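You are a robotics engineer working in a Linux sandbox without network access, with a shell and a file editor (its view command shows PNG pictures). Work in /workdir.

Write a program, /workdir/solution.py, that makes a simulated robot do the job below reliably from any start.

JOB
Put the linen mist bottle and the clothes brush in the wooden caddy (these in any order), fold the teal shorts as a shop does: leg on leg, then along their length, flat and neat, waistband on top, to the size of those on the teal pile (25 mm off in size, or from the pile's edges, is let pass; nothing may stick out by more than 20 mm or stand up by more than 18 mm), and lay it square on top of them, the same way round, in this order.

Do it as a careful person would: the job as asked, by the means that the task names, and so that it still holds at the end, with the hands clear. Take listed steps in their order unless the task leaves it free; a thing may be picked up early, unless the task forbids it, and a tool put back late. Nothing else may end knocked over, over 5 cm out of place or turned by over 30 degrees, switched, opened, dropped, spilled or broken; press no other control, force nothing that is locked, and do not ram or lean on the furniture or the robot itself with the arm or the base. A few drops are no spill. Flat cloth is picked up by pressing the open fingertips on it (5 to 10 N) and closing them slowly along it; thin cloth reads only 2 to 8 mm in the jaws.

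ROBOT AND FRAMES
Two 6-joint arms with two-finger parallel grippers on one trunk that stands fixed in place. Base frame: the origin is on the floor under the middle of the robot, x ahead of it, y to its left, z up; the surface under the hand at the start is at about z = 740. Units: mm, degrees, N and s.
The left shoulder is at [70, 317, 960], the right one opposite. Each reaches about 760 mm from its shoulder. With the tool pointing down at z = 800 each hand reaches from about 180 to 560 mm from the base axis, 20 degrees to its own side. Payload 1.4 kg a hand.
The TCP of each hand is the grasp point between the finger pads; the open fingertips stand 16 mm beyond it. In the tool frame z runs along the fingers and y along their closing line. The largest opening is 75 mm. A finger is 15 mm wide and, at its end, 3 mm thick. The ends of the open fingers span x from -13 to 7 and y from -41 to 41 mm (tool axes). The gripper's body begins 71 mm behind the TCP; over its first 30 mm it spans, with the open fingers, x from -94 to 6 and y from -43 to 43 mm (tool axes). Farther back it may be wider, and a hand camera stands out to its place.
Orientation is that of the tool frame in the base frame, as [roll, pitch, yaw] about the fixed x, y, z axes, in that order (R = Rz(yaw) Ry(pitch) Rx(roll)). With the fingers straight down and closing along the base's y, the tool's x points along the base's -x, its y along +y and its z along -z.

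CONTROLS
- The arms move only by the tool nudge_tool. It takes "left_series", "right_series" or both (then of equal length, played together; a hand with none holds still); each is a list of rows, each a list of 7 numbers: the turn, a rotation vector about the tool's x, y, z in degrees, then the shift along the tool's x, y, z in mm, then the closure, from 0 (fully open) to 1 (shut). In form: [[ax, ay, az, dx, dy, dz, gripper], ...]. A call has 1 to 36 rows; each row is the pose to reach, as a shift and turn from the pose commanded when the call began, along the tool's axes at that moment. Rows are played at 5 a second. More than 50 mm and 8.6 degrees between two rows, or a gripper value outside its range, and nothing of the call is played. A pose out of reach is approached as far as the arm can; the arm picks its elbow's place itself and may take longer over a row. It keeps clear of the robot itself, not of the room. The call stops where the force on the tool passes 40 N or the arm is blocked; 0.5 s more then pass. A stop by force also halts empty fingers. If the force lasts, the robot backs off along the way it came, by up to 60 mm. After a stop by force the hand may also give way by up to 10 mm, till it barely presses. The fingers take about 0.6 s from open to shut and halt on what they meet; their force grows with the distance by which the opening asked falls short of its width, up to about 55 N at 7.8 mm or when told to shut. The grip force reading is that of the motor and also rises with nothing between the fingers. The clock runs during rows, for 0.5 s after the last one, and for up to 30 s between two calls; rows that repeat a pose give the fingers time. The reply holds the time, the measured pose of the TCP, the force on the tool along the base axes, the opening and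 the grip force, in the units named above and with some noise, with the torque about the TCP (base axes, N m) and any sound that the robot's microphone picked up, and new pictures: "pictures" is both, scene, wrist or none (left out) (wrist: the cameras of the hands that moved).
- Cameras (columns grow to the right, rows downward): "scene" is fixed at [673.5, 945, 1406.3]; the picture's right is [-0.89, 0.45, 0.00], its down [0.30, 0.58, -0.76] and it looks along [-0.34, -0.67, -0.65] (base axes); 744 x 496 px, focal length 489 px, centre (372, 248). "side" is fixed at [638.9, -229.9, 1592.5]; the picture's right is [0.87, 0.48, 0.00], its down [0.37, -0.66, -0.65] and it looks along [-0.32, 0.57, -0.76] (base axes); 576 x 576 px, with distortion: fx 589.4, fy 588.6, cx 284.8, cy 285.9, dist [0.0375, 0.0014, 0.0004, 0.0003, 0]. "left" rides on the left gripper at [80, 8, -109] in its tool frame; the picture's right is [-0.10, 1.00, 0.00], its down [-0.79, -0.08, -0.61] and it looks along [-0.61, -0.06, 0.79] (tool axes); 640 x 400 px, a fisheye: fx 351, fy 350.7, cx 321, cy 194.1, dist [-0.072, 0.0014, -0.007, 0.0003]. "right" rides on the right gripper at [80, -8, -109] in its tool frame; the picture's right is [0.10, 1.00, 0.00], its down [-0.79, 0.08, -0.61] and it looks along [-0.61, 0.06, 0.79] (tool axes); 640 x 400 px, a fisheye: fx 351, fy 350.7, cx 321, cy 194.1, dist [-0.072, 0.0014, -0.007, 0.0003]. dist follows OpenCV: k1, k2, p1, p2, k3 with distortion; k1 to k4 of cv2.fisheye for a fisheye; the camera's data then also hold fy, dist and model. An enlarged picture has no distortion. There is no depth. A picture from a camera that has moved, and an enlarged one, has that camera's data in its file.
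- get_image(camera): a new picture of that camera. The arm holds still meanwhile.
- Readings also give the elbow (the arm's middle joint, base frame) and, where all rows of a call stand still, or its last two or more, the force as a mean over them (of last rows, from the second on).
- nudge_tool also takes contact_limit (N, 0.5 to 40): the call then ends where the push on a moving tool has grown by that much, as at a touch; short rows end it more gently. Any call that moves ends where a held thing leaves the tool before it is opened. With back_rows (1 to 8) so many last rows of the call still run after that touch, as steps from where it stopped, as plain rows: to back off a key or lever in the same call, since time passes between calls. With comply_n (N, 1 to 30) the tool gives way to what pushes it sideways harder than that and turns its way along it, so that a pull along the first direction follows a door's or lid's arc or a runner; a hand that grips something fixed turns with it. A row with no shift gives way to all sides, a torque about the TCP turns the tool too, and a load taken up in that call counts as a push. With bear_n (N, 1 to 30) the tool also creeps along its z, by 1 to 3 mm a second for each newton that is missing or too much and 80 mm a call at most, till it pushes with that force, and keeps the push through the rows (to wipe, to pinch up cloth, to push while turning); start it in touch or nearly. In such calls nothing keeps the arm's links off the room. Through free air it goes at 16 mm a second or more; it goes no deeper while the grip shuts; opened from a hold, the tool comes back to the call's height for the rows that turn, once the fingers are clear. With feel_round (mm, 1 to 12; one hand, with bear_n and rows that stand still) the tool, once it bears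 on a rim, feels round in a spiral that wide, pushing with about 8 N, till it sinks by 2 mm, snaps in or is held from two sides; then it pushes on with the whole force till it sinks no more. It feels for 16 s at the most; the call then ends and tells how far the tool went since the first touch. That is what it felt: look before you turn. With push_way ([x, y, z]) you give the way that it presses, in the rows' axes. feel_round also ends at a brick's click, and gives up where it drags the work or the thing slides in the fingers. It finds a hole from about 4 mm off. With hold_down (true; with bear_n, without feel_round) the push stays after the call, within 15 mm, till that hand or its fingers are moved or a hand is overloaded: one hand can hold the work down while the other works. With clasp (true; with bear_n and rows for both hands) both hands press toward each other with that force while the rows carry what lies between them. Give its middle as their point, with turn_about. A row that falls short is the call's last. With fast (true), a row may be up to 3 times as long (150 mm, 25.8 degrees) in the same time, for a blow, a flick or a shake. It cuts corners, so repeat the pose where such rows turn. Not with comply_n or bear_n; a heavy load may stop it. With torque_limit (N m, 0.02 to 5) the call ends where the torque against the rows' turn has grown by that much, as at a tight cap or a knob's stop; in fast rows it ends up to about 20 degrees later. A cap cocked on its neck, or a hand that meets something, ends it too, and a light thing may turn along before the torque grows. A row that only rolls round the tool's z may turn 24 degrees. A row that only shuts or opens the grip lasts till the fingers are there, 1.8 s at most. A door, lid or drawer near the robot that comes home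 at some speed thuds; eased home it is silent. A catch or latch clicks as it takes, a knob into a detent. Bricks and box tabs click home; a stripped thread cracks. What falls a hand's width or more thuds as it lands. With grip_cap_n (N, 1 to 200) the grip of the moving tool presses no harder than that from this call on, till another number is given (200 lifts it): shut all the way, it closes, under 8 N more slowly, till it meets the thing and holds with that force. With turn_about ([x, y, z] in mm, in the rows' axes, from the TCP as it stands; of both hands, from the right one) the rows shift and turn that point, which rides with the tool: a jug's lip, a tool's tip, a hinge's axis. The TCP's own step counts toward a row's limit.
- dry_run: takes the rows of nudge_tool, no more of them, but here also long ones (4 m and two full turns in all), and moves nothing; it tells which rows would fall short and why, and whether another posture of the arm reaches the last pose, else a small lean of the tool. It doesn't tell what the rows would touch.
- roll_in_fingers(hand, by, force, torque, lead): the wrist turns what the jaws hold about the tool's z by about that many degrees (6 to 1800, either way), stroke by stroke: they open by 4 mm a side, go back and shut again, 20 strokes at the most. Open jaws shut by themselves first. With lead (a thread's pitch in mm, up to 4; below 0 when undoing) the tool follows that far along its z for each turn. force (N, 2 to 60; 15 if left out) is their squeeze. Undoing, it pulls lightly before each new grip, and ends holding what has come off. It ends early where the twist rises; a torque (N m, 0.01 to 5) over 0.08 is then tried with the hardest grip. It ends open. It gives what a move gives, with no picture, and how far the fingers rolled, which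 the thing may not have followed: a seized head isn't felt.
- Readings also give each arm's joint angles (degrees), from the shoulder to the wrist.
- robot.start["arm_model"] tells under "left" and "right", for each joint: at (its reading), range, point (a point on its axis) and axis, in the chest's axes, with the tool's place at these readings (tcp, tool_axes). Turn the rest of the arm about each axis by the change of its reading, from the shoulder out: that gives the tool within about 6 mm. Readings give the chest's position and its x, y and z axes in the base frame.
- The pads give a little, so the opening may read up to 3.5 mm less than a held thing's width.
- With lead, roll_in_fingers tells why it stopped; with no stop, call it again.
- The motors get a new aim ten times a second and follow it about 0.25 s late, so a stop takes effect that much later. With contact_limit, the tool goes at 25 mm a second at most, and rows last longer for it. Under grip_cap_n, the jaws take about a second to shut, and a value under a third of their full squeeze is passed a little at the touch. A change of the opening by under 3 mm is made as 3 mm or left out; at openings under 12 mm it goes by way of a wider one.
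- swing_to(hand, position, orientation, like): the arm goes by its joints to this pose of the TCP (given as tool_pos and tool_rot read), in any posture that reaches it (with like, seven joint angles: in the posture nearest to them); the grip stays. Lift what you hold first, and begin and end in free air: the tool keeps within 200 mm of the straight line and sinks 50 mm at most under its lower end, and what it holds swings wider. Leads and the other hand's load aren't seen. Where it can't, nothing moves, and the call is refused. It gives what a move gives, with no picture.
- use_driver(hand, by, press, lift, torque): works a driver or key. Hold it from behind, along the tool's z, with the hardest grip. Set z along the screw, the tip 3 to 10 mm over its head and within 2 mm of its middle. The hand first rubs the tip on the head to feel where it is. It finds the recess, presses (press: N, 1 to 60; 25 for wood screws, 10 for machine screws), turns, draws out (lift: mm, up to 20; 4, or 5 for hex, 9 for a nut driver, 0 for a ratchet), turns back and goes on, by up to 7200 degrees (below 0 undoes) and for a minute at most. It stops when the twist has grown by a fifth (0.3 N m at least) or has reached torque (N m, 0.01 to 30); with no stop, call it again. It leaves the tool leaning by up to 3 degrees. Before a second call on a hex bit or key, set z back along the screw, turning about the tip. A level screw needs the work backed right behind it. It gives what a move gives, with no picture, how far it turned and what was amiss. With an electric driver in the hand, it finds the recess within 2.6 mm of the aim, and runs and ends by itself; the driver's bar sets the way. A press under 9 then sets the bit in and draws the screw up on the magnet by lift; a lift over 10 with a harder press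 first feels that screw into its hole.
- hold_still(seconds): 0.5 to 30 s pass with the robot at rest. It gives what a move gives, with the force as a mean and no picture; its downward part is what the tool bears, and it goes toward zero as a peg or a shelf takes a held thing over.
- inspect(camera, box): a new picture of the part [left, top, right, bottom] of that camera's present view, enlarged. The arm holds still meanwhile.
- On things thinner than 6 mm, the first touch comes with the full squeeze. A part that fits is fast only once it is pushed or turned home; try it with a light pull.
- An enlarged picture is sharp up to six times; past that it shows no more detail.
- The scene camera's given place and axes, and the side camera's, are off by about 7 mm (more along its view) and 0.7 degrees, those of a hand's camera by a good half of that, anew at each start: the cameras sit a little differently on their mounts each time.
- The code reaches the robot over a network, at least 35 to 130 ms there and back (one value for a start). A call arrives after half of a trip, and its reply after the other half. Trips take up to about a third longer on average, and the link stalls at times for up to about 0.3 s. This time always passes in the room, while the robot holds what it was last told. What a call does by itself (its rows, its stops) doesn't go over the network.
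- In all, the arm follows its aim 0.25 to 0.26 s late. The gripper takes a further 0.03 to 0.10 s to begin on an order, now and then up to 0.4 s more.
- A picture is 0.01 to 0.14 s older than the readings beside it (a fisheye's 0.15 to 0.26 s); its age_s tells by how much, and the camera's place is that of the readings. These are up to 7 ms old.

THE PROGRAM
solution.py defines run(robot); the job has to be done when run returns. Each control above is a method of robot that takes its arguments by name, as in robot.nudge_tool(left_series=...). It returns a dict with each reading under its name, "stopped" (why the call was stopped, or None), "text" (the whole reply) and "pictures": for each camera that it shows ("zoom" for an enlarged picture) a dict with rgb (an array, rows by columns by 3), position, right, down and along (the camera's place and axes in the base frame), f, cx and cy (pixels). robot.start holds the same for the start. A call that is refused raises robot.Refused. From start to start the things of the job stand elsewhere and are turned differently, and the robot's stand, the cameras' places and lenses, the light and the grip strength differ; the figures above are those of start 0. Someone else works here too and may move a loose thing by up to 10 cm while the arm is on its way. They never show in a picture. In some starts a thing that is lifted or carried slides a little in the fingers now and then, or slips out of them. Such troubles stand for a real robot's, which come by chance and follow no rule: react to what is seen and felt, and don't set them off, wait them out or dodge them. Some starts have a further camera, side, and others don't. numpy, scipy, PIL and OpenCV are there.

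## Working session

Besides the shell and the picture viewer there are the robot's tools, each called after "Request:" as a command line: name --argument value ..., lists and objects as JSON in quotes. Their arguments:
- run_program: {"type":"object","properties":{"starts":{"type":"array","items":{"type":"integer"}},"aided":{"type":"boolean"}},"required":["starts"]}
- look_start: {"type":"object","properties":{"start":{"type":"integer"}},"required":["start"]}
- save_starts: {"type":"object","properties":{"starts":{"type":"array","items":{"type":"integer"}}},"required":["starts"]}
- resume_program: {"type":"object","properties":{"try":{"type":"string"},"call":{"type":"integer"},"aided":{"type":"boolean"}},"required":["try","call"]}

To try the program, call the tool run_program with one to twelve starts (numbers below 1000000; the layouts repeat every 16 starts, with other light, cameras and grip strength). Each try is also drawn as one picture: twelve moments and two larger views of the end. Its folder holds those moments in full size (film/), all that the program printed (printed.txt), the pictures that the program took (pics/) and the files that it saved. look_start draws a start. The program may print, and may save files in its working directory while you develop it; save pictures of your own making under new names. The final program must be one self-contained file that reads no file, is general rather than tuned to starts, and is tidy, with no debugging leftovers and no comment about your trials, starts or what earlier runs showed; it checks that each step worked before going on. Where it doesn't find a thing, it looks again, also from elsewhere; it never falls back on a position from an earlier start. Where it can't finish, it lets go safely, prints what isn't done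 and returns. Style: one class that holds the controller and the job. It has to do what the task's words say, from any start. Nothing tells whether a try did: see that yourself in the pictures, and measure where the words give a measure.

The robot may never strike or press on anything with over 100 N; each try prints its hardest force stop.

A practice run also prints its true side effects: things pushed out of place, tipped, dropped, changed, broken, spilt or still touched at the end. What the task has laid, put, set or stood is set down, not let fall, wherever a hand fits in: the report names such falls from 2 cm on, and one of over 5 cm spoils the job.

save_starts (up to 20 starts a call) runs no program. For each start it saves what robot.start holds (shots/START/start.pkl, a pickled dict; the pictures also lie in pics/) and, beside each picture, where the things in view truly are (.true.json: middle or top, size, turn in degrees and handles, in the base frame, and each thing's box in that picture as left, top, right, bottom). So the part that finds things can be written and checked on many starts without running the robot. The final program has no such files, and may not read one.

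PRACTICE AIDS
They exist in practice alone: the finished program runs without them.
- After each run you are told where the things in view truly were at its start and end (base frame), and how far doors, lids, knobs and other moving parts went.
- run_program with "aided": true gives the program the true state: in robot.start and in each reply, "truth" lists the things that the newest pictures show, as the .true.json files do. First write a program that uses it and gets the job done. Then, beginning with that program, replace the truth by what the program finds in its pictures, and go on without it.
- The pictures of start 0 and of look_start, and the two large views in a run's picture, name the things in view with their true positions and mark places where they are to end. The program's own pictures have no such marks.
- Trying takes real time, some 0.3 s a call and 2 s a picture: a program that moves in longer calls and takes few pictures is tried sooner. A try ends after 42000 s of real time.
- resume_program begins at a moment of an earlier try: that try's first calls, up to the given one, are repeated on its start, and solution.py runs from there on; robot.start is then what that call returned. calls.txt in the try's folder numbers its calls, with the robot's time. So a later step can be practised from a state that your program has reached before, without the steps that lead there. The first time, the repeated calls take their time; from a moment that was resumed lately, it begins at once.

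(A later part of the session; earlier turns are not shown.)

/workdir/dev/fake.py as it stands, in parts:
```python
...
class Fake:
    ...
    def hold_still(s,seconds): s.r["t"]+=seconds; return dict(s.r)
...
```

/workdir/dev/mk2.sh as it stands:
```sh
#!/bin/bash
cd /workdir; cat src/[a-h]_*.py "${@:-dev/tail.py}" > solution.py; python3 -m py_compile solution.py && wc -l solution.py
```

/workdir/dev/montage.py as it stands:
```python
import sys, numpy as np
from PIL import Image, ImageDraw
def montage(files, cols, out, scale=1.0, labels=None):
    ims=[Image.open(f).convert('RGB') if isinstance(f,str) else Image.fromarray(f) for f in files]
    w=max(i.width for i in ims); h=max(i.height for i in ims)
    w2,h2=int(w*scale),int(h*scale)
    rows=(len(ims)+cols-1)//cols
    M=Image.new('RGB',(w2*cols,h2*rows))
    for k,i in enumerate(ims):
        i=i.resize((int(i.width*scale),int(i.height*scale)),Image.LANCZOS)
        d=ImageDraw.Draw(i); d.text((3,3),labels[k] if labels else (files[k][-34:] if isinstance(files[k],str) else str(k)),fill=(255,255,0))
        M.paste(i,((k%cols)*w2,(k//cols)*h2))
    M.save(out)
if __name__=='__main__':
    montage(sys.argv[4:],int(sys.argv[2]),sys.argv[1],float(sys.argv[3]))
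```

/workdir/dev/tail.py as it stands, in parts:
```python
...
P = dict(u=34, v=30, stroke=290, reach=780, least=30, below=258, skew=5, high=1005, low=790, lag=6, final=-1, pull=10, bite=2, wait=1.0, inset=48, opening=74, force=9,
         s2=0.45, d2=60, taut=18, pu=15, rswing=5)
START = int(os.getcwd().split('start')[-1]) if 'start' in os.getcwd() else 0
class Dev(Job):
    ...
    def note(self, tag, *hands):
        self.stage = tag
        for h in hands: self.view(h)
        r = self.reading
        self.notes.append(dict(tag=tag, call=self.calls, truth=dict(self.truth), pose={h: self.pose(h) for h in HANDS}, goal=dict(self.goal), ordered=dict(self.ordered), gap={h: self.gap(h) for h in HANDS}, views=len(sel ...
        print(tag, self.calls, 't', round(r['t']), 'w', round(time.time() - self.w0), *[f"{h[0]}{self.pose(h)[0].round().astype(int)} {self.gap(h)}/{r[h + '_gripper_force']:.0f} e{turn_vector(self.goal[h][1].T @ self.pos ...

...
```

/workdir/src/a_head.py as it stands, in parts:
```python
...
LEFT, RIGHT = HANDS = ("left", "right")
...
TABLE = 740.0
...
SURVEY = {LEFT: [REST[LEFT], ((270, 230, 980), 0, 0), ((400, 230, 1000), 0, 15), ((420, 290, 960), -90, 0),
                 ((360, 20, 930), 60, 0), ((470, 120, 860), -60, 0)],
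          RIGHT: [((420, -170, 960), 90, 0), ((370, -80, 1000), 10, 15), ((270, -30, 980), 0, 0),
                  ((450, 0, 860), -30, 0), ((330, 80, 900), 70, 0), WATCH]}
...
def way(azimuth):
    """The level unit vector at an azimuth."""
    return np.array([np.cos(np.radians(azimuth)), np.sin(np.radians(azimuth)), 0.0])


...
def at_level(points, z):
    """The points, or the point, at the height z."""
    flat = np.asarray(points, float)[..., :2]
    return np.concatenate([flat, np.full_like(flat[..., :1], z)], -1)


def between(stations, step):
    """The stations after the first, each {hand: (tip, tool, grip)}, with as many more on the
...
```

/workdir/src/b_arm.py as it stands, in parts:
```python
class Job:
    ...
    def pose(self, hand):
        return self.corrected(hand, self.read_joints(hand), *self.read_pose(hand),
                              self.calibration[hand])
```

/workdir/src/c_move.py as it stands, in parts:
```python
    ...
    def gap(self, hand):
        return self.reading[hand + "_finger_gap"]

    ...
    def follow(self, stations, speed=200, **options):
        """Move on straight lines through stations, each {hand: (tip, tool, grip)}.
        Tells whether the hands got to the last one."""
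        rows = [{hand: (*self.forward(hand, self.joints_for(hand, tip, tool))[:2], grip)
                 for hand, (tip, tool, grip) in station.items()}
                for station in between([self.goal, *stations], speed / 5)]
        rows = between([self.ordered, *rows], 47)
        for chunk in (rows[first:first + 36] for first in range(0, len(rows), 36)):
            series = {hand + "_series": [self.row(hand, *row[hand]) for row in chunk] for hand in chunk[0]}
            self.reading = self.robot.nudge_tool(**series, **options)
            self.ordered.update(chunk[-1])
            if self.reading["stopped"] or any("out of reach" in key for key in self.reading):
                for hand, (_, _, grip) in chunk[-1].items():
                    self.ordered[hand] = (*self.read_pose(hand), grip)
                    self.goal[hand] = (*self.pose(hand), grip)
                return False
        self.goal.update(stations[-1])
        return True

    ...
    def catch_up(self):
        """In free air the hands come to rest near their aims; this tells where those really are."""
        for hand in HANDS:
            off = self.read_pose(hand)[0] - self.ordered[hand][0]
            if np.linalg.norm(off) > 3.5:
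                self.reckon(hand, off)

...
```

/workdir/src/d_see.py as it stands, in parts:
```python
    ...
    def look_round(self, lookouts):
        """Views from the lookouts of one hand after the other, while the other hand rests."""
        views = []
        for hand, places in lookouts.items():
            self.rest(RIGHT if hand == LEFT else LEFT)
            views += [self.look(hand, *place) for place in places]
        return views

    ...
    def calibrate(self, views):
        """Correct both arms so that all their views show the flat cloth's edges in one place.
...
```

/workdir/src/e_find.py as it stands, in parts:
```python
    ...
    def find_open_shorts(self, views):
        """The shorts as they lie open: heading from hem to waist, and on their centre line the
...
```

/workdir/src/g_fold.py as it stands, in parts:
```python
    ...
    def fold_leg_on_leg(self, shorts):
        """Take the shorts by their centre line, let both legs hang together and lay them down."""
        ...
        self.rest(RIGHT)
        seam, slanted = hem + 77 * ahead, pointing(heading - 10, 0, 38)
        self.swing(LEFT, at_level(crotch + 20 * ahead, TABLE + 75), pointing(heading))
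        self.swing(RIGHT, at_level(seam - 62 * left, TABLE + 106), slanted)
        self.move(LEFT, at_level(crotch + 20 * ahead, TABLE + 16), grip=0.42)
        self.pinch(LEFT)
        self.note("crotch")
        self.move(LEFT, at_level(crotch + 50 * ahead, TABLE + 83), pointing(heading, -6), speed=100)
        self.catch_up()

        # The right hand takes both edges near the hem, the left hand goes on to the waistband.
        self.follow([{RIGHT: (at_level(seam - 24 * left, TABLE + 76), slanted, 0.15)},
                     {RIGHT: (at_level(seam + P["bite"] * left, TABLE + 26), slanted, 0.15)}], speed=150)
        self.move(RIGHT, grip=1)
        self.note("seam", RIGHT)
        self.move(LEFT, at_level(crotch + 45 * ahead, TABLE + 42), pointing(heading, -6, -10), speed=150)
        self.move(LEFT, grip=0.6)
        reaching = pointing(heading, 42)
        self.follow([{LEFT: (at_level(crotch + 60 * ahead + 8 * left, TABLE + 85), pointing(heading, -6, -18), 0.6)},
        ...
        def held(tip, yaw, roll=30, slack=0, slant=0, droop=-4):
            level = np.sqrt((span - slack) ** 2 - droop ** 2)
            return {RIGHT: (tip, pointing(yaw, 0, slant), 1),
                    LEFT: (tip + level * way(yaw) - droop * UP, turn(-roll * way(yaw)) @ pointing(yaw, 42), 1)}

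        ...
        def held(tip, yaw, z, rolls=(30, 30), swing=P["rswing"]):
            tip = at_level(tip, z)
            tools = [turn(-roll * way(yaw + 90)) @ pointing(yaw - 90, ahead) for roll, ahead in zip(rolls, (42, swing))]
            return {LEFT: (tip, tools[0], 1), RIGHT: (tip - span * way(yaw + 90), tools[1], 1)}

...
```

```bash
cd /workdir; cat dev/t12.py dev/t11.py dev/t16.py dev/lg.py; for s in 0 1 2 3 4 7 12 14; do echo $s; grep -E "^pleat|plan|TRUE|UV (rel|end)|SHORT" runs/053_start$s/log.txt | cut -c1-230; done
```

```text
from lg import *
run=sys.argv[1]; tag=sys.argv[2]; ims=[];lab=[]
for s in (starts(run) if len(sys.argv)<4 else map(int,sys.argv[3].split(','))):
    j,d=load(run,s); n=d['N'][tag]; V=d['views'][n['views']-3:n['views']]
    p=max(n['truth']['folded teal shorts'],key=lambda p:p['centre'][2]); h=(p['yaw']+180)%180-90; c=m.at_level(p['centre'],0)-139*m.way(h)+158.5*m.way(h+90)
    im=top(j,V,782,-60,350,-380,110,c,h); im=np.clip(im*1.25,0,255).astype('u1'); cv2.rectangle(im,(110,72),(427,350),(255,0,0),1)
    ims.append(im); lab.append(str(s))
montage(ims,3,'m2.png',1,lab)
from lg import *
run=sys.argv[1]; ims=[];lab=[]
for s in starts(run):
    j,d=load(run,s); n=d['N']['halved']; V=d['views'][n['views']-5:n['views']]
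    ims.append(top(j,V,746,190,790,-120,380)); lab.append(str(s))
    t=n['truth']['teal shorts'][0]; print(s,t['own_corners'],t['neck'],t['top_z'])
montage(ims,3,'m2.png',1,lab)
from lg import *
run=sys.argv[1]; tags=sys.argv[3].split(','); ims=[];lab=[]
for s in map(int,sys.argv[2].split(',')):
    j,d=load(run,s)
    for n in d['notes']:
        v=d['views'][n['views']-1]
        if n['tag'] in tags and v['call']>=n['call']-1 and v['hand']==(sys.argv[6] if len(sys.argv)>6 else 'right'):
            ims.append(np.clip(up(v)*1.5,0,255).astype('u1')); lab.append(f"{s} {n['tag']} {n['gap'][v['hand']]}")
montage(ims,int(sys.argv[4]),'m2.png',float(sys.argv[5]),lab)
import pickle, types, sys, glob, numpy as np, cv2
from montage import montage
np.set_printoptions(suppress=True,linewidth=200)
m=types.ModuleType('sol'); exec(''.join(open(f).read() for f in sorted(glob.glob('/workdir/src/[a-h]_*.py'))), m.__dict__)
def load(run,s):
    d=pickle.load(open(f'/workdir/runs/{run}_start{s}/log.pkl','rb'))
    j=m.Job(types.SimpleNamespace(start=d['start'])); j.calibration=d['cal']
    for v in d['views']: v['rgb']=cv2.imdecode(v['rgb'],1)
    d['N']={n['tag']:n for n in d['notes']}
    return j,d
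def starts(run): return sorted(int(p.split('start')[1]) for p in glob.glob(f'/workdir/runs/{run}_start*'))
def up(v): return v['rgb'][::-1,::-1].copy()
def top(j,V,z,x0,x1,y0,y1,org=None,head=0,sc=1):
    "top view, x up, y left; best view per pixel"
    X,Y=np.meshgrid(np.arange(x1,x0,-1/sc),np.arange(y1,y0,-1/sc),indexing='ij')
    G=(0 if org is None else m.at_level(org,0))+X[...,None]*m.way(head)+Y[...,None]*m.way(head+90); G[...,2]=z
    out=np.zeros((*X.shape,3),np.uint8); best=np.full(X.shape,1e9)
    for v in V:
        px=j.project(v,G); im=cv2.remap(v['rgb'],px,None,cv2.INTER_LINEAR)
        ok=cv2.remap((~j.colours(v)['wood'][1]|j.colours(v)['teal'][0]|(v['rgb'].max(-1)>100)).astype(np.uint8),px,None,cv2.INTER_NEAREST)>0
        c=j.camera(v)[0]; dd=np.linalg.norm((G-c)[...,:2],axis=-1)/(c[2]-z)+100*~ok
        k=dd<best; out[k]=im[k]; best[k]=dd[k]
    return out
if __name__=='__main__':
    j,d=load(sys.argv[1],sys.argv[2]); a,b=map(int,sys.argv[3:5]); V=[v for v in d['views'] if a<=v['call']<=b]
    montage([up(v) for v in V],int(sys.argv[5]),'m2.png',float(sys.argv[6]),[f"{v['call']} {v['stage']}" for v in V])
0
TRUE [[266, -10, 742], [273, -24, 746], [744, 116, 762], [738, 133, 746]] [733.0, 312.0, 750.0] 764.0
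pleat 97 t 118 w 809 l[470 265 746] 7.5/51 e[ 0 -3  0] r[ 399 -450  959] 74.9/0 e[0 0 0]
pleat 104 t 129 w 1054 l[471 263 748] 7.3/49 e[-1 -3  0] r[477  74 748] 8.8/41 e[0 0 0]
plan [ 471. -271.    0.] -8.8 42 290 span 209 width 278
UV released hem [216, -292, 775] [193, -301, 773] waist [265, -227, 792] [258, -204, 774] neck [280, -34, 788] top 813.0 pile [ 447. -231.] -10.0
UV end hem [216, -292, 775] [193, -301, 773] waist [261, -227, 793] [257, -204, 775] neck [277, -36, 792] top 801.0 C [4, -18, 790] [-10, -283, 780] [216, -292, 775] [277, -36, 792] pile [ 447. -231.] -10.0
1
TRUE [[258, 5, 741], [270, -21, 761], [741, 118, 762], [731, 120, 743]] [730.0, 307.0, 746.0] 767.0
pleat 97 t 121 w 837 l[465 262 747] 8.0/56 e[-1 -3  0] r[ 400 -450  959] 74.5/0 e[0 0 0]
pleat 104 t 134 w 1093 l[466 260 750] 8.0/55 e[-1 -3  0] r[472  84 753] 6.3/35 e[0 0 0]
plan [ 340. -316.    0.] 11.1 41 290 span 196 width 272
UV released hem [210, -295, 783] [169, -309, 774] waist [260, -232, 791] [261, -213, 774] neck [279, -37, 786] top 819.0 pile [ 299. -286.] 10.0
UV end hem [210, -295, 784] [169, -309, 774] waist [258, -230, 794] [260, -212, 775] neck [276, -36, 788] top 806.0 C [276, -36, 788] [9, -18, 790] [-22, -274, 777] [210, -295, 784] pile [ 299. -286.] 10.0
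2
TRUE [[257, -13, 742], [265, -23, 750], [736, 115, 767], [733, 117, 748]] [728.0, 305.0, 747.0] 767.0
pleat 97 t 118 w 828 l[469 258 753] 7.6/39 e[0 0 0] r[ 400 -449  959] 75.0/0 e[1 0 0]
pleat 104 t 128 w 1078 l[469 258 753] 7.6/39 e[0 0 0] r[473  72 745] 7.6/37 e[-1  3 -1]
plan [ 286. -299.    0.] 5.8 36 290 span 204 width 276
UV released hem [201, -321, 778] [178, -322, 771] waist [257, -215, 809] [262, -216, 779] neck [282, -34, 782] top 809.0 pile [ 249. -269.] 6.0
UV end hem [201, -321, 778] [178, -322, 771] waist [254, -216, 807] [262, -216, 779] neck [279, -32, 783] top 807.0 C [279, -32, 783] [23, -11, 785] [-16, -268, 782] [201, -321, 778] pile [ 249. -269.] 6.0
3
TRUE [[255, 11, 742], [259, -7, 742], [738, 109, 759], [733, 129, 745]] [730.0, 306.0, 755.0] 762.0
pleat 97 t 113 w 821 l[471 271 747] 8.3/56 e[-1 -3  1] r[ 399 -450  960] 74.9/0 e[0 0 0]
pleat 104 t 128 w 1119 l[470 271 747] 8.3/55 e[-1 -3  1] r[462  77 746] 7.0/30 e[ 0  3 -1]
plan [ 462. -317.    0.] 7.9 44 290 span 212 width 280
UV released hem [220, -301, 775] [196, -313, 771] waist [275, -222, 785] [275, -193, 775] neck [279, -28, 792] top 807.0 pile [ 424. -288.] 7.0
UV end hem [220, -301, 775] [195, -312, 771] waist [273, -219, 792] [275, -193, 777] neck [277, -25, 793] top 800.0 C [277, -24, 783] [26, -11, 788] [5, -282, 778] [220, -301, 775] pile [ 424. -288.] 7.0
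4
TRUE [[257, 48, 741], [254, -4, 744], [734, 107, 744], [724, 147, 741]] [733.0, 297.0, 751.0] 770.0
pleat 97 t 136 w 1186 l[469 280 748] 5.3/58 e[0 0 0] r[ 399 -450  959] 74.9/0 e[0 0 0]
pleat 104 t 147 w 1393 l[469 280 748] 5.3/57 e[0 0 0] r[464  79 746] 6.8/39 e[0 3 0]
plan [ 426. -289.    0.] 14.8 45 290 span 219 width 288
  SHORT 121 turned left  row 1 (row 1: the arm is stretched; short by 0.0 mm and 3.0 degrees)
UV released hem [217, -281, 783] [196, -329, 770] waist [267, -250, 769] [278, -200, 771] neck [284, -60, 790] top 805.0 pile [ 387. -263.] 14.0
UV end hem [217, -281, 784] [196, -329, 770] waist [263, -250, 779] [277, -199, 773] neck [283, -58, 790] top 806.0 C [283, -47, 791] [21, -23, 776] [-6, -299, 776] [196, -329, 770] pile [ 387. -263.] 14.0
7
TRUE [[262, 14, 741], [271, -18, 745], [745, 119, 761], [734, 126, 743]] [733.0, 313.0, 746.0] 763.0
pleat 97 t 111 w 783 l[472 270 750] 9.8/42 e[0 0 0] r[ 399 -450  960] 75.0/0 e[0 0 0]
pleat 104 t 122 w 1022 l[472 270 750] 9.8/42 e[0 0 0] r[472  80 751] 6.1/40 e[0 0 0]
plan [ 347. -258.    0.] -9.7 20 290 span 208 width 280
UV released hem [202, -311, 777] [169, -332, 765] waist [267, -230, 793] [262, -220, 775] neck [281, -37, 786] top 811.0 pile [ 317. -223.] -9.0
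UV end hem [202, -312, 778] [169, -332, 765] waist [245, -241, 794] [260, -219, 776] neck [275, -56, 805] top 810.0 C [17, -20, 785] [-22, -276, 774] [202, -312, 778] [275, -54, 795] pile [ 317. -223.] -9.0
12
TRUE [[247, 56, 741], [257, 3, 744], [734, 116, 745], [689, 212, 741]] [733.0, 306.0, 745.0] 764.0
pleat 97 t 124 w 925 l[470 272 750] 6.9/46 e[0 0 0] r[ 400 -450  960] 74.9/0 e[0 0 0]
pleat 104 t 136 w 1158 l[471 272 750] 6.9/46 e[0 0 0] r[465  93 750] 8.2/33 e[-1  3 -1]
plan [ 408. -269.    0.] 7.7 38 290 span 197 width 266
  SHORT 121 turned left  row 1 (row 1: the arm can't take that pose from this posture; short by 0.0 mm and 3.0 degrees)
UV released hem [211, -320, 780] [189, -324, 767] waist [282, -212, 799] [282, -199, 777] neck [287, -20, 777] top 810.0 pile [ 371. -242.] 7.0
UV end hem [214, -319, 780] [192, -323, 767] waist [278, -211, 802] [283, -198, 778] neck [284, -20, 780] top 806.0 C [284, -20, 780] [28, -14, 782] [4, -274, 773] [214, -319, 780] pile [ 373. -239.] 6.0
14
TRUE [[252, 23, 741], [266, -14, 744], [741, 115, 760], [722, 128, 741]] [734.0, 305.0, 744.0] 767.0
pleat 97 t 112 w 720 l[469 275 747] 6.9/32 e[0 0 0] r[ 399 -450  959] 75.0/0 e[0 0 0]
pleat 105 t 130 w 1050 l[469 274 747] 6.9/31 e[0 0 0] r[463  79 750] 6.3/31 e[-1  1  0]
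plan [ 502. -248.    0.] -16.5 41 240 span 214 width 281
UV released hem [227, -270, 782] [189, -296, 773] waist [270, -229, 784] [259, -203, 773] neck [270, -35, 778] top 812.0 pile [ 481. -204.] -18.0
UV end hem [225, -271, 782] [186, -296, 773] waist [268, -232, 788] [257, -205, 773] neck [271, -37, 779] top 802.0 C [2, -23, 782] [-8, -288, 772] [268, -232, 788] [271, -37, 779] pile [ 477. -206.] -17.0
```

```bash
cd /workdir; cat dev/x8.py; cat dev/t15.py | head -40; nproc; for r in 049; do for d in runs/${r}_start*; do grep -vE "^(crotch|seam|waist|hang|laid) " $d/log.txt | cut -c1-200 | head -14; done; done | head -50
```

```text
PROF = {'base': ([(s, 16 + 302 * (1 - s) ** 1.15) for s in np.linspace(0, 1, 11)], 230),
        'graze': ([(0, 305), (.1, 270), (.42, 235), (1, 16)], 230),
        'drag25': ([(0, 305), (.05, 250), (.35, 225), (1, 16)], 230),
        'drag50': ([(0, 305), (.12, 215), (.42, 205), (1, 16)], 230),
        'slowgraze': ([(0, 305), (.05, 270), (.42, 235), (1, 16)], 90),
        'steep': ([(0, 305), (.45, 120), (1, 16)], 230),
        'drag100': ([(0, 305), (.25, 160), (.55, 150), (1, 16)], 230)}
def work(self):
    views = self.look_round(SURVEY); self.calibrate(views)
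    def hook(held):
        names = list(PROF); k = [1, 2, 5, 12].index(START); names = (names * 2)[2 * k:2 * k + 7]
        a, b = np.array([250, -170, 0.]), np.array([290, 240, 0.])
        for name in names:
            prof, speed = PROF[name]; S, Z = np.array(prof).T
            at = lambda s, z: held(at_level(a + s * (b - a), TABLE + z), 23 - 15 * s, droop=(z - 16) / 15 - 4)
            self.follow([held(np.array([262, 20, TABLE + 200]), 14, 30, 0, 12), at(0.15, 318), at(0, 318)], speed=150)
            self.reading = self.robot.hold_still(seconds=2); self.robot.get_image(camera='scene'); h = np.array(self.truth['teal shorts'][0]['own_corners'])
            self.follow([at(s, np.interp(s, S, Z)) for s in np.linspace(0, 1, 21)[1:]], speed=speed)
            self.robot.get_image(camera='scene'); t = self.truth['teal shorts'][0]; c = np.array(t['own_corners'])
            print('RES', name, 'hem', int(c[0, 1] - c[1, 1]), int(c[1, 1]), 'waist', int(c[3, 1] - c[2, 1]), int(c[2, 1]), int(c[2, 2]), 'hang', int((h[0] - h[1]) @ way(113)), int(h[0, 2]), int(h[1, 2]))
            self.note(name)
    P['hook'] = hook
    self.fold_leg_on_leg(self.find_open_shorts(views))
Dev.work = work
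from fake import *
A=np.array
j=job(); j.tellp=lambda *a:None; j.gap=lambda h:max(8,j.reading[h+'_finger_gap'])
cloth=A([[a,b] for a in range(0,480,2) for b in range(0,282,2)])
for s in (2,0,3,14):
    j.fold_onto_pile((A([722,308,0.]),2,cloth),pile(s))
2
RES base hem 20 -14 waist 4 121 761 hang 22 797 803
base 64 t 82 w 623 l[696 292 764] 4.5/58 r[295 240 759] 3.5/58
RES graze hem 17 -11 waist 2 121 759 hang 28 805 806
graze 69 t 95 w 762 l[693 292 763] 4.5/58 r[294 239 758] 3.5/58
RES drag25 hem 17 -12 waist 2 122 760 hang 28 806 806
drag25 74 t 108 w 939 l[695 294 762] 4.5/58 r[296 238 758] 3.5/58
RES drag50 hem 16 -11 waist 2 121 760 hang 28 807 807
drag50 79 t 120 w 1095 l[697 293 762] 4.5/59 r[296 238 757] 3.5/59
RES slowgraze hem 18 -13 waist 2 121 759 hang 29 808 808
slowgraze 85 t 138 w 1348 l[694 293 761] 4.5/58 r[295 237 758] 3.5/58
RES steep hem 20 -14 waist 3 121 760 hang 30 808 807
steep 90 t 150 w 1530 l[695 293 763] 4.5/59 r[295 238 756] 3.5/58
RES drag100 hem 19 -14 waist 2 120 761 hang 29 808 808
drag100 95 t 163 w 1693 l[696 292 763] 4.5/58 r[296 237 758] 3.5/58
  STOP 44 start stopped in row 6 (left hand): the held thing left the tool; 
RES drag100 hem 18 2 waist 4 121 765 hang 28 811 819
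drag100 64 t 84 w 611 l[697 294 763] 7.9/31 r[294 237 758] 3.6/55
RES base hem 28 -1 waist 4 122 764 hang 28 820 821
base 69 t 96 w 763 l[696 295 765] 7.9/30 r[294 237 758] 3.6/55
RES graze hem 28 -1 waist 4 120 761 hang 29 820 821
graze 74 t 108 w 917 l[697 293 764] 7.9/31 r[293 236 755] 3.6/55
RES drag25 hem 20 4 waist 3 121 762 hang 28 820 821
drag25 79 t 121 w 1086 l[696 294 765] 7.9/30 r[293 237 756] 3.6/55
RES drag50 hem 24 2 waist 3 121 763 hang 29 821 823
drag50 84 t 134 w 1262 l[698 294 765] 7.9/30 r[295 238 757] 3.6/55
RES slowgraze hem 26 1 waist 3 121 762 hang 30 821 821
slowgraze 90 t 151 w 1518 l[698 294 764] 7.9/31 r[294 237 757] 3.6/55
RES steep hem 28 0 waist 4 121 765 hang 30 823 824
RES drag25 hem 54 -12 waist 84 120 743 hang 26 800 806
drag25 64 t 78 w 516 l[700 292 761] 4.7/53 r[296 240 761] 3.4/53
RES drag50 hem 56 -13 waist 83 122 743 hang 31 806 808
drag50 69 t 90 w 663 l[700 294 763] 4.7/53 r[296 241 759] 3.4/53
RES slowgraze hem 57 -14 waist 82 121 743 hang 31 806 807
slowgraze 75 t 107 w 895 l[698 293 761] 4.7/53 r[295 239 760] 3.4/52
RES steep hem 53 -12 waist 82 121 743 hang 32 805 807
steep 80 t 120 w 1065 l[702 293 764] 4.7/53 r[297 241 758] 3.4/52
RES drag100 hem 54 -11 waist 82 121 744 hang 32 807 807
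drag100 85 t 132 w 1232 l[700 293 762] 4.7/52 r[296 241 760] 3.4/53
RES base hem 57 -14 waist 81 121 743 hang 33 807 807
base 90 t 145 w 1408 l[701 292 763] 4.7/53 r[296 240 762] 3.4/53
RES graze hem 54 -12 waist 83 123 743 hang 33 809 809
graze 95 t 157 w 1572 l[700 295 765] 4.7/52 r[295 240 761] 3.4/52
  STOP 44 start stopped in row 6 (left hand): the held thing left the tool; 
RES slowgraze hem 7 -3 waist 12 123 763 hang 18 810 813
slowgraze 65 t 93 w 770 l[695 295 762] 4.8/53 r[291 239 760] 3.6/54
RES steep hem 15 -3 waist 9 125 760 hang 20 811 815
steep 70 t 105 w 926 l[697 296 764] 4.8/53 r[293 239 758] 3.6/53
RES drag100 hem 13 0 waist 9 125 761 hang 28 819 821
drag100 75 t 117 w 1109 l[695 296 763] 4.8/53 r[292 239 759] 3.6/53
RES base hem 21 1 waist 10 124 760 hang 28 819 821
```

```bash
cd /workdir; python3 - <<'E'
import re
s=open('src/c_move.py').read()
s=s.replace('rows = between([self.ordered, *rows], 47)','rows = between([self.ordered, *rows], 145 if options.get("fast") else 47)')
open('src/c_move.py','w').write(s)
s=open('src/g_fold.py').read()
s=s.replace('''        self.catch_up()
        start, end = np.array([250''','''        self.catch_up()
        if hasattr(self, "hook"): return self.hook(held)
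        start, end = np.array([250''')
open('src/g_fold.py','w').write(s)
E
cat > dev/x9.py <<'E'

def hook(self, held):
    names = ['jerk40', 'jerk0', 'slow', 'plateau', 'highjerk', 'fastlay']; k = ORDER.index(START); names = (names * 2)[2 * k % 6:][:6]
    def at(y, z): return held(np.array([np.interp(y, [-230, 270], [265, 290]), y, TABLE + z]), np.interp(y, [-230, 110], [27, 8]), droop=np.interp(z, [16, 190, 268], [-4, 40, 61]))
    def path(Y, Z): return [at(y, np.interp(y, Y, Z)) for y in np.arange(Y[0], Y[-1] + 1, 20)[1:]]
    for name in names:
        self.follow([held(np.array([262, 20, TABLE + 200]), 12, 30, 0, 12), at(-230, 305)], speed=170)
        self.reading = self.robot.hold_still(seconds=1.5); self.robot.get_image(camera='scene'); h = np.array(self.truth['teal shorts'][0]['own_corners'])
        low = path([-230, -180, -70, 110], [305, 258, 195, 16])
        if name == 'jerk40': self.follow(low + [at(70, 16)], speed=230); self.follow([at(210, 16), at(255, 16), at(270, 16)], speed=720, fast=True)
        if name == 'jerk0': self.follow(low, speed=230); self.follow([at(230, 16), at(260, 16), at(270, 16)], speed=720, fast=True)
        if name == 'slow': self.follow(low, speed=230); self.follow([at(270, 16)], speed=100)
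        if name == 'plateau': self.follow(path([-230, -180, -70, 10, 170, 270], [305, 258, 195, 110, 110, 16]), speed=230)
        if name == 'highjerk': self.follow(path([-230, -180, -70, 10], [305, 258, 195, 110]), speed=230); self.follow([at(150, 110), at(230, 60), at(270, 16)], speed=720, fast=True)
        if name == 'fastlay': self.follow([at(-180, 275), at(-80, 225), at(40, 160), at(160, 90), at(240, 40), at(270, 16)], speed=720, fast=True)
        self.robot.get_image(camera='scene'); t = self.truth['teal shorts'][0]; c = np.array(t['own_corners'])
        print('RES', name, 'hem', (c[0, :2] - c[1, :2]).astype(int), int(c[1, 1]), 'waist', int(c[3, 1] - c[2, 1]), int(c[2, 1]), int(c[2, 2]), 'hang', int((h[0] - h[1]) @ way(117)), int(h[0, 2]), int(h[1, 2]), t['top_z'], self.gap(LEFT), self.gap(RIGHT))
        self.note(name)
ORDER = [1, 4, 12, 14]
def work(self):
    views = self.look_round(SURVEY); self.calibrate(views)
    self.fold_leg_on_leg(self.find_open_shorts(views))
Dev.work = work; Dev.hook = hook
E
dev/mk2.sh dev/tail.py dev/x9.py; cat dev/fake.py
```

```text
1016 solution.py
import pickle, types, time, sys, numpy as np
from scipy.spatial.transform import Rotation as Rot
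m=types.ModuleType('sol'); exec(open('/workdir/solution.py').read(), m.__dict__)
PILES={0:(556,-411,-10),1:(463,-418,10),2:(405,-412,6),3:(581,-428,7),4:(560,-382,14),5:(497,-414,-9),9:(457,-409,12),13:(528,-407,4),14:(564,-398,-18)}
def pile(s):
    c=PILES[s]; return (np.array([c[0],c[1],0])-139*m.way(c[2])+158.5*m.way(c[2]+90),c[2],278,317)
class Fake:
    Refused=KeyError
    def __init__(s):
        s.start=pickle.load(open('/workdir/shots/4/start.pkl','rb')); s.r=dict(s.start); s.r['stopped']=None; s.rows=[]; s.j=None
    def put(s,h,p,R):
        s.r[h+'_tool_pos']=p; s.r[h+'_tool_rot']=Rot.from_matrix(R).as_euler('xyz',degrees=True)
        s.r[h+'_joint angles']=np.insert(s.j.solve(h,p+16*R[:,2],R,15)[0],2,0)
    def swing_to(s,hand,position,orientation,like): s.put(hand,np.array(position),Rot.from_euler('xyz',orientation,degrees=True).as_matrix()); s.r['t']+=1.5; return dict(s.r)
    def hold_still(s,seconds): s.r["t"]+=seconds; return dict(s.r)
    def nudge_tool(s,**k):
        for h in m.HANDS:
            if h+'_series' in k:
                a=np.array([[0]*7]+k[h+'_series']); assert len(a)<=37
                assert np.linalg.norm(np.diff(a[:,3:6],axis=0),axis=1).max()<=50,a
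                Rs=Rot.from_rotvec(a[:,:3],degrees=True); assert np.degrees((Rs[:-1].inv()*Rs[1:]).magnitude()).max()<8.6
                R=Rot.from_euler('xyz',s.r[h+'_tool_rot'],degrees=True).as_matrix()
                s.put(h,s.r[h+'_tool_pos']+R@a[-1,3:6],R@Rs[-1].as_matrix()); s.r[h+'_finger_gap']=75*(1-a[-1,6]); n=len(a)-1
        s.r['t']+=.5+n/5
        return dict(s.r)
def job():
    f=Fake(); j=m.Dev(f); f.j=j; j.view=lambda h:None; return j
if __name__=='__main__':
    j=job(); A=np.array; t=time.process_time()
    j.fold_leg_on_leg((0,A([216,100,0.]),A([404,100,0.]),A([690,100,0.]),0))
    cloth=A([[a,b] for a in range(0,480,2) for b in range(0,274,2)])
    for s in (2,14):
        j.fold_onto_pile((A([730,266,0.]),0,cloth),pile(s))
    j.flatten(pile(14)); print(time.process_time()-t)
```

Request:
run_program --starts '[1,4,12,14]' --aided true

```text
start 1: the program ran to its end; ended at 142 s after 93 calls; force stops 0; side effects: shorts teal is still touched; picture: runs/054_start1/film.png
truly, at the start (base frame, mm): linen mist bottle middle [310.0, 467.0, 799.0], turned -114.0 degrees; wooden caddy top [531.0, 526.0, 746.0], turned -54.0 degrees; clothes brush middle [329.0, 539.0, 754.0], turned -16.0 degrees; teal shorts middle [458.0, 100.0, 743.0], its own corners (two of the hem, then the upper outer ends) [[220.0, 417.0, 746.0], [220.0, -217.0, 746.0], [700.0, -98.0, 747.0], [699.0, 295.0, 751.0]], the middle of its top edge [700.0, 100.0, 742.0], 100% lying open; wooden caddy middle [531.0, 526.0, 757.0], turned -54.0 degrees
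truly, at the end (base frame, mm): linen mist bottle middle [310.0, 467.0, 799.0], turned -114.0 degrees; wooden caddy top [531.0, 526.0, 746.0], turned -54.0 degrees; clothes brush middle [329.0, 539.0, 754.0], turned -16.0 degrees; teal shorts middle [499.0, 197.0, 748.0], its own corners (two of the hem, then the upper outer ends) [[262.0, 20.0, 742.0], [272.0, 12.0, 744.0], [742.0, 155.0, 768.0], [736.0, 160.0, 748.0]], the middle of its top edge [733.0, 336.0, 770.0], 47% lying open; wooden caddy middle [531.0, 526.0, 757.0], turned -54.0 degrees

start 4: the program ran to its end; ended at 139 s after 93 calls; force stops 0; side effects: shorts teal is still touched; picture: runs/054_start4/film.png
truly, at the start (base frame, mm): linen mist bottle middle [400.0, 465.0, 799.0], turned -82.0 degrees; wooden caddy top [556.0, 512.0, 746.0], turned -114.0 degrees; clothes brush middle [377.0, 578.0, 754.0], turned 20.0 degrees; teal shorts middle [458.0, 100.0, 743.0], its own corners (two of the hem, then the upper outer ends) [[220.0, 417.0, 746.0], [220.0, -217.0, 746.0], [700.0, -98.0, 747.0], [699.0, 295.0, 751.0]], the middle of its top edge [700.0, 100.0, 742.0], 100% lying open; wooden caddy middle [556.0, 512.0, 757.0], turned -114.0 degrees
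truly, at the end (base frame, mm): linen mist bottle middle [400.0, 465.0, 799.0], turned -82.0 degrees; wooden caddy top [556.0, 512.0, 746.0], turned -114.0 degrees; clothes brush middle [377.0, 578.0, 754.0], turned 20.0 degrees; teal shorts middle [500.0, 196.0, 748.0], its own corners (two of the hem, then the upper outer ends) [[272.0, 13.0, 742.0], [271.0, 9.0, 748.0], [744.0, 148.0, 759.0], [735.0, 170.0, 743.0]], the middle of its top edge [726.0, 335.0, 774.0], 47% lying open; wooden caddy middle [556.0, 512.0, 757.0], turned -114.0 degrees

start 12: the program ran to its end; ended at 139 s after 93 calls; force stops 0; side effects: shorts teal is still touched; picture: runs/054_start12/film.png
truly, at the start (base frame, mm): linen mist bottle middle [367.0, 458.0, 799.0], turned -115.0 degrees; wooden caddy top [535.0, 533.0, 746.0], turned -56.0 degrees; clothes brush middle [363.0, 571.0, 754.0], turned -24.0 degrees; teal shorts middle [458.0, 100.0, 743.0], its own corners (two of the hem, then the upper outer ends) [[220.0, 417.0, 746.0], [220.0, -217.0, 746.0], [700.0, -98.0, 747.0], [699.0, 295.0, 751.0]], the middle of its top edge [700.0, 100.0, 742.0], 100% lying open; wooden caddy middle [535.0, 533.0, 757.0], turned -56.0 degrees
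truly, at the end (base frame, mm): linen mist bottle middle [367.0, 458.0, 799.0], turned -115.0 degrees; wooden caddy top [535.0, 533.0, 746.0], turned -56.0 degrees; clothes brush middle [363.0, 571.0, 754.0], turned -24.0 degrees; teal shorts middle [493.0, 197.0, 750.0], its own corners (two of the hem, then the upper outer ends) [[255.0, 41.0, 741.0], [271.0, 8.0, 747.0], [737.0, 156.0, 769.0], [725.0, 156.0, 744.0]], the middle of its top edge [730.0, 332.0, 765.0], 47% lying open; wooden caddy middle [535.0, 533.0, 757.0], turned -56.0 degrees

start 14: the program ran to its end; ended at 149 s after 93 calls; force stops 0; side effects: shorts teal is still touched; picture: runs/054_start14/film.png
truly, at the start (base frame, mm): linen mist bottle middle [365.0, 466.0, 799.0], turned -116.0 degrees; wooden caddy top [563.0, 515.0, 746.0], turned -88.0 degrees; clothes brush middle [352.0, 582.0, 754.0], turned 23.0 degrees; teal shorts middle [458.0, 100.0, 743.0], its own corners (two of the hem, then the upper outer ends) [[220.0, 417.0, 746.0], [220.0, -217.0, 746.0], [700.0, -98.0, 747.0], [699.0, 295.0, 751.0]], the middle of its top edge [700.0, 100.0, 742.0], 100% lying open; wooden caddy middle [563.0, 515.0, 757.0], turned -88.0 degrees
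truly, at the end (base frame, mm): linen mist bottle middle [365.0, 466.0, 799.0], turned -116.0 degrees; wooden caddy top [563.0, 515.0, 746.0], turned -88.0 degrees; clothes brush middle [352.0, 582.0, 754.0], turned 23.0 degrees; teal shorts middle [500.0, 200.0, 749.0], its own corners (two of the hem, then the upper outer ends) [[263.0, 39.0, 741.0], [276.0, 13.0, 757.0], [744.0, 158.0, 767.0], [734.0, 160.0, 745.0]], the middle of its top edge [732.0, 335.0, 776.0], 48% lying open; wooden caddy middle [563.0, 515.0, 757.0], turned -88.0 degrees
```

```bash
cd /workdir; for d in runs/054_start*; do echo $d; grep -E "RES|STOP|SHORT|Error" $d/log.txt | cut -c1-200; done
```

```text
runs/054_start1
  STOP 44 start stopped in row 6 (left hand): the held thing left the tool; 
RES jerk40 hem [-15  13] 14 waist 2 154 766 hang 16 793 797 796.0 4.9 3.5
RES jerk0 hem [-11  10] 14 waist 4 154 767 hang 7 800 802 793.0 4.9 3.5
RES slow hem [-11   9] 16 waist 4 154 768 hang 9 796 798 794.0 4.9 3.5
RES plateau hem [-10   8] 13 waist 4 152 767 hang 8 796 798 790.0 4.9 3.5
RES highjerk hem [-10   9] 14 waist 4 157 766 hang 6 797 799 790.0 4.9 3.5
RES fastlay hem [-10   8] 12 waist 5 155 768 hang 9 795 798 791.0 4.9 3.5
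runs/054_start12
  SHORT 64 waist right row 5 (row 5: the arm would meet the robot's body; short by 3.0 mm and 0.0 degrees)
RES highjerk hem [-13  23] 18 waist 1 150 763 hang 12 792 792 799.0 8.2 3.6
  SHORT 69 highjerk right row 9 (row 9: the arm would meet the robot's body; short by 10.0 mm and 1.0 degrees)
RES fastlay hem [-13  34] 17 waist 2 157 767 hang 16 795 789 800.0 8.2 3.6
  SHORT 75 fastlay right row 4 (row 4: the arm would meet the robot's body; short by 5.0 mm and 1.0 degrees)
RES jerk40 hem [-22  41] -3 waist 2 136 762 hang 18 798 792 793.0 8.2 3.6
  SHORT 81 jerk40 right row 4 (row 4: the arm would meet the robot's body; short by 9.0 mm and 2.0 degrees)
RES jerk0 hem [-18  33] -4 waist 0 147 766 hang 17 803 796 796.0 8.2 3.6
  SHORT 87 jerk0 right row 8 (row 8: the arm would meet the robot's body; short by 7.0 mm and 1.0 degrees)
RES slow hem [-17  33] -10 waist -1 138 768 hang 14 798 791 793.0 8.2 3.6
  SHORT 92 slow right row 25 (row 25: the arm would meet the robot's body; short by 9.0 mm and 1.0 degrees)
RES plateau hem [-16  33] 8 waist 0 156 769 hang 16 801 795 797.0 8.2 3.6
runs/054_start14
RES jerk40 hem [-24  47] 16 waist 1 154 760 hang 17 791 791 799.0 8.1 3.3
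RES jerk0 hem [-15  36] 20 waist 3 155 761 hang 22 805 796 797.0 8.1 3.6
RES slow hem [-14  33] 15 waist 2 154 763 hang 19 805 795 794.0 8.1 3.6
RES plateau hem [-13  27] 16 waist 1 155 767 hang 18 803 796 791.0 8.1 3.6
RES highjerk hem [-12  26] 14 waist 2 157 766 hang 20 804 797 793.0 8.1 3.6
RES fastlay hem [-13  26] 13 waist 2 158 766 hang 18 805 798 791.0 8.1 3.6
runs/054_start4
RES slow hem [2 6] 11 waist 22 145 755 hang 22 789 795 798.0 6.5 3.4
RES plateau hem [1 6] 10 waist 23 146 759 hang 18 789 795 796.0 6.8 3.4
RES highjerk hem [1 5] 9 waist 21 149 758 hang 16 790 796 794.0 6.8 3.4
RES fastlay hem [1 4] 12 waist 18 150 758 hang 17 791 797 793.0 6.8 3.4
RES jerk40 hem [-6 12] 18 waist 20 145 758 hang 16 793 800 797.0 6.8 3.4
RES jerk0 hem [1 4] 9 waist 22 148 759 hang 16 791 798 795.0 6.8 3.4
```

```bash
cd /workdir; cat > dev/x9.py <<'E'

def hook(self, held):
    start, end = np.array([250, -170, 0]), np.array([290, 235, 0])
    def laying(share, z=None):
        zz, droop = (np.interp(share, [0, 0.42, 1], values) for values in ([282, 228, 16], [59, 55, -4]))
        return held(at_level(start + share * (end - start), TABLE + (z or zz)), 21 - 13 * share, droop=droop)
    if P['path']:
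        self.follow([held(np.array([262, 20, TABLE + 174]), 12, 30, 0, 12), laying(0, 255)])
        self.follow([laying(0, 305)], speed=50)
    else:
        self.follow([held(np.array([262, 20, TABLE + 174]), 12, 30, 0, 12), laying(0, 315)])
    H = []
    for k in range(10):
        self.robot.get_image(camera='scene'); H.append(np.array(self.truth['teal shorts'][0]['own_corners']))
        if k == 4: self.reading = self.robot.hold_still(seconds=1)
    H = np.array(H); tip = self.pose(RIGHT)[0]; lat = (H - tip) @ way(111)
    print('SWING hemB', lat[:, 0].round().astype(int), 'waistB', lat[:, 3].round().astype(int), 'T', lat[:, [1, 2]].mean(0).round())
    self.note('hang')
    self.follow([laying(share) for share in np.linspace(0, 1, 20)], speed=230)
    self.robot.get_image(camera='scene'); t = self.truth['teal shorts'][0]; c = np.array(t['own_corners'])
    print('RES', P['path'], P['bite'], 'hem', (c[0, :2] - c[1, :2]).astype(int), int(c[1, 1]), 'waist', int(c[3, 1] - c[2, 1]), int(c[2, 1]), int(c[2, 2]), 'below R', (tip[2] - H[5:, :, 2].mean(0)).round(), self.gap(LEFT), self.gap(RIGHT))
    self.note('laid')
ORDER = [0, 1, 2, 3, 4, 5, 6, 7, 9, 12, 13, 14]
def work(self):
    k = ORDER.index(START); P.update(path=k % 2, bite=(-14, -7, 2)[k % 3])
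    views = self.look_round(SURVEY); self.calibrate(views)
    self.fold_leg_on_leg(self.find_open_shorts(views))
Dev.work = work; Dev.hook = hook
E
dev/mk2.sh dev/tail.py dev/x9.py
```

```text
1021 solution.py
```

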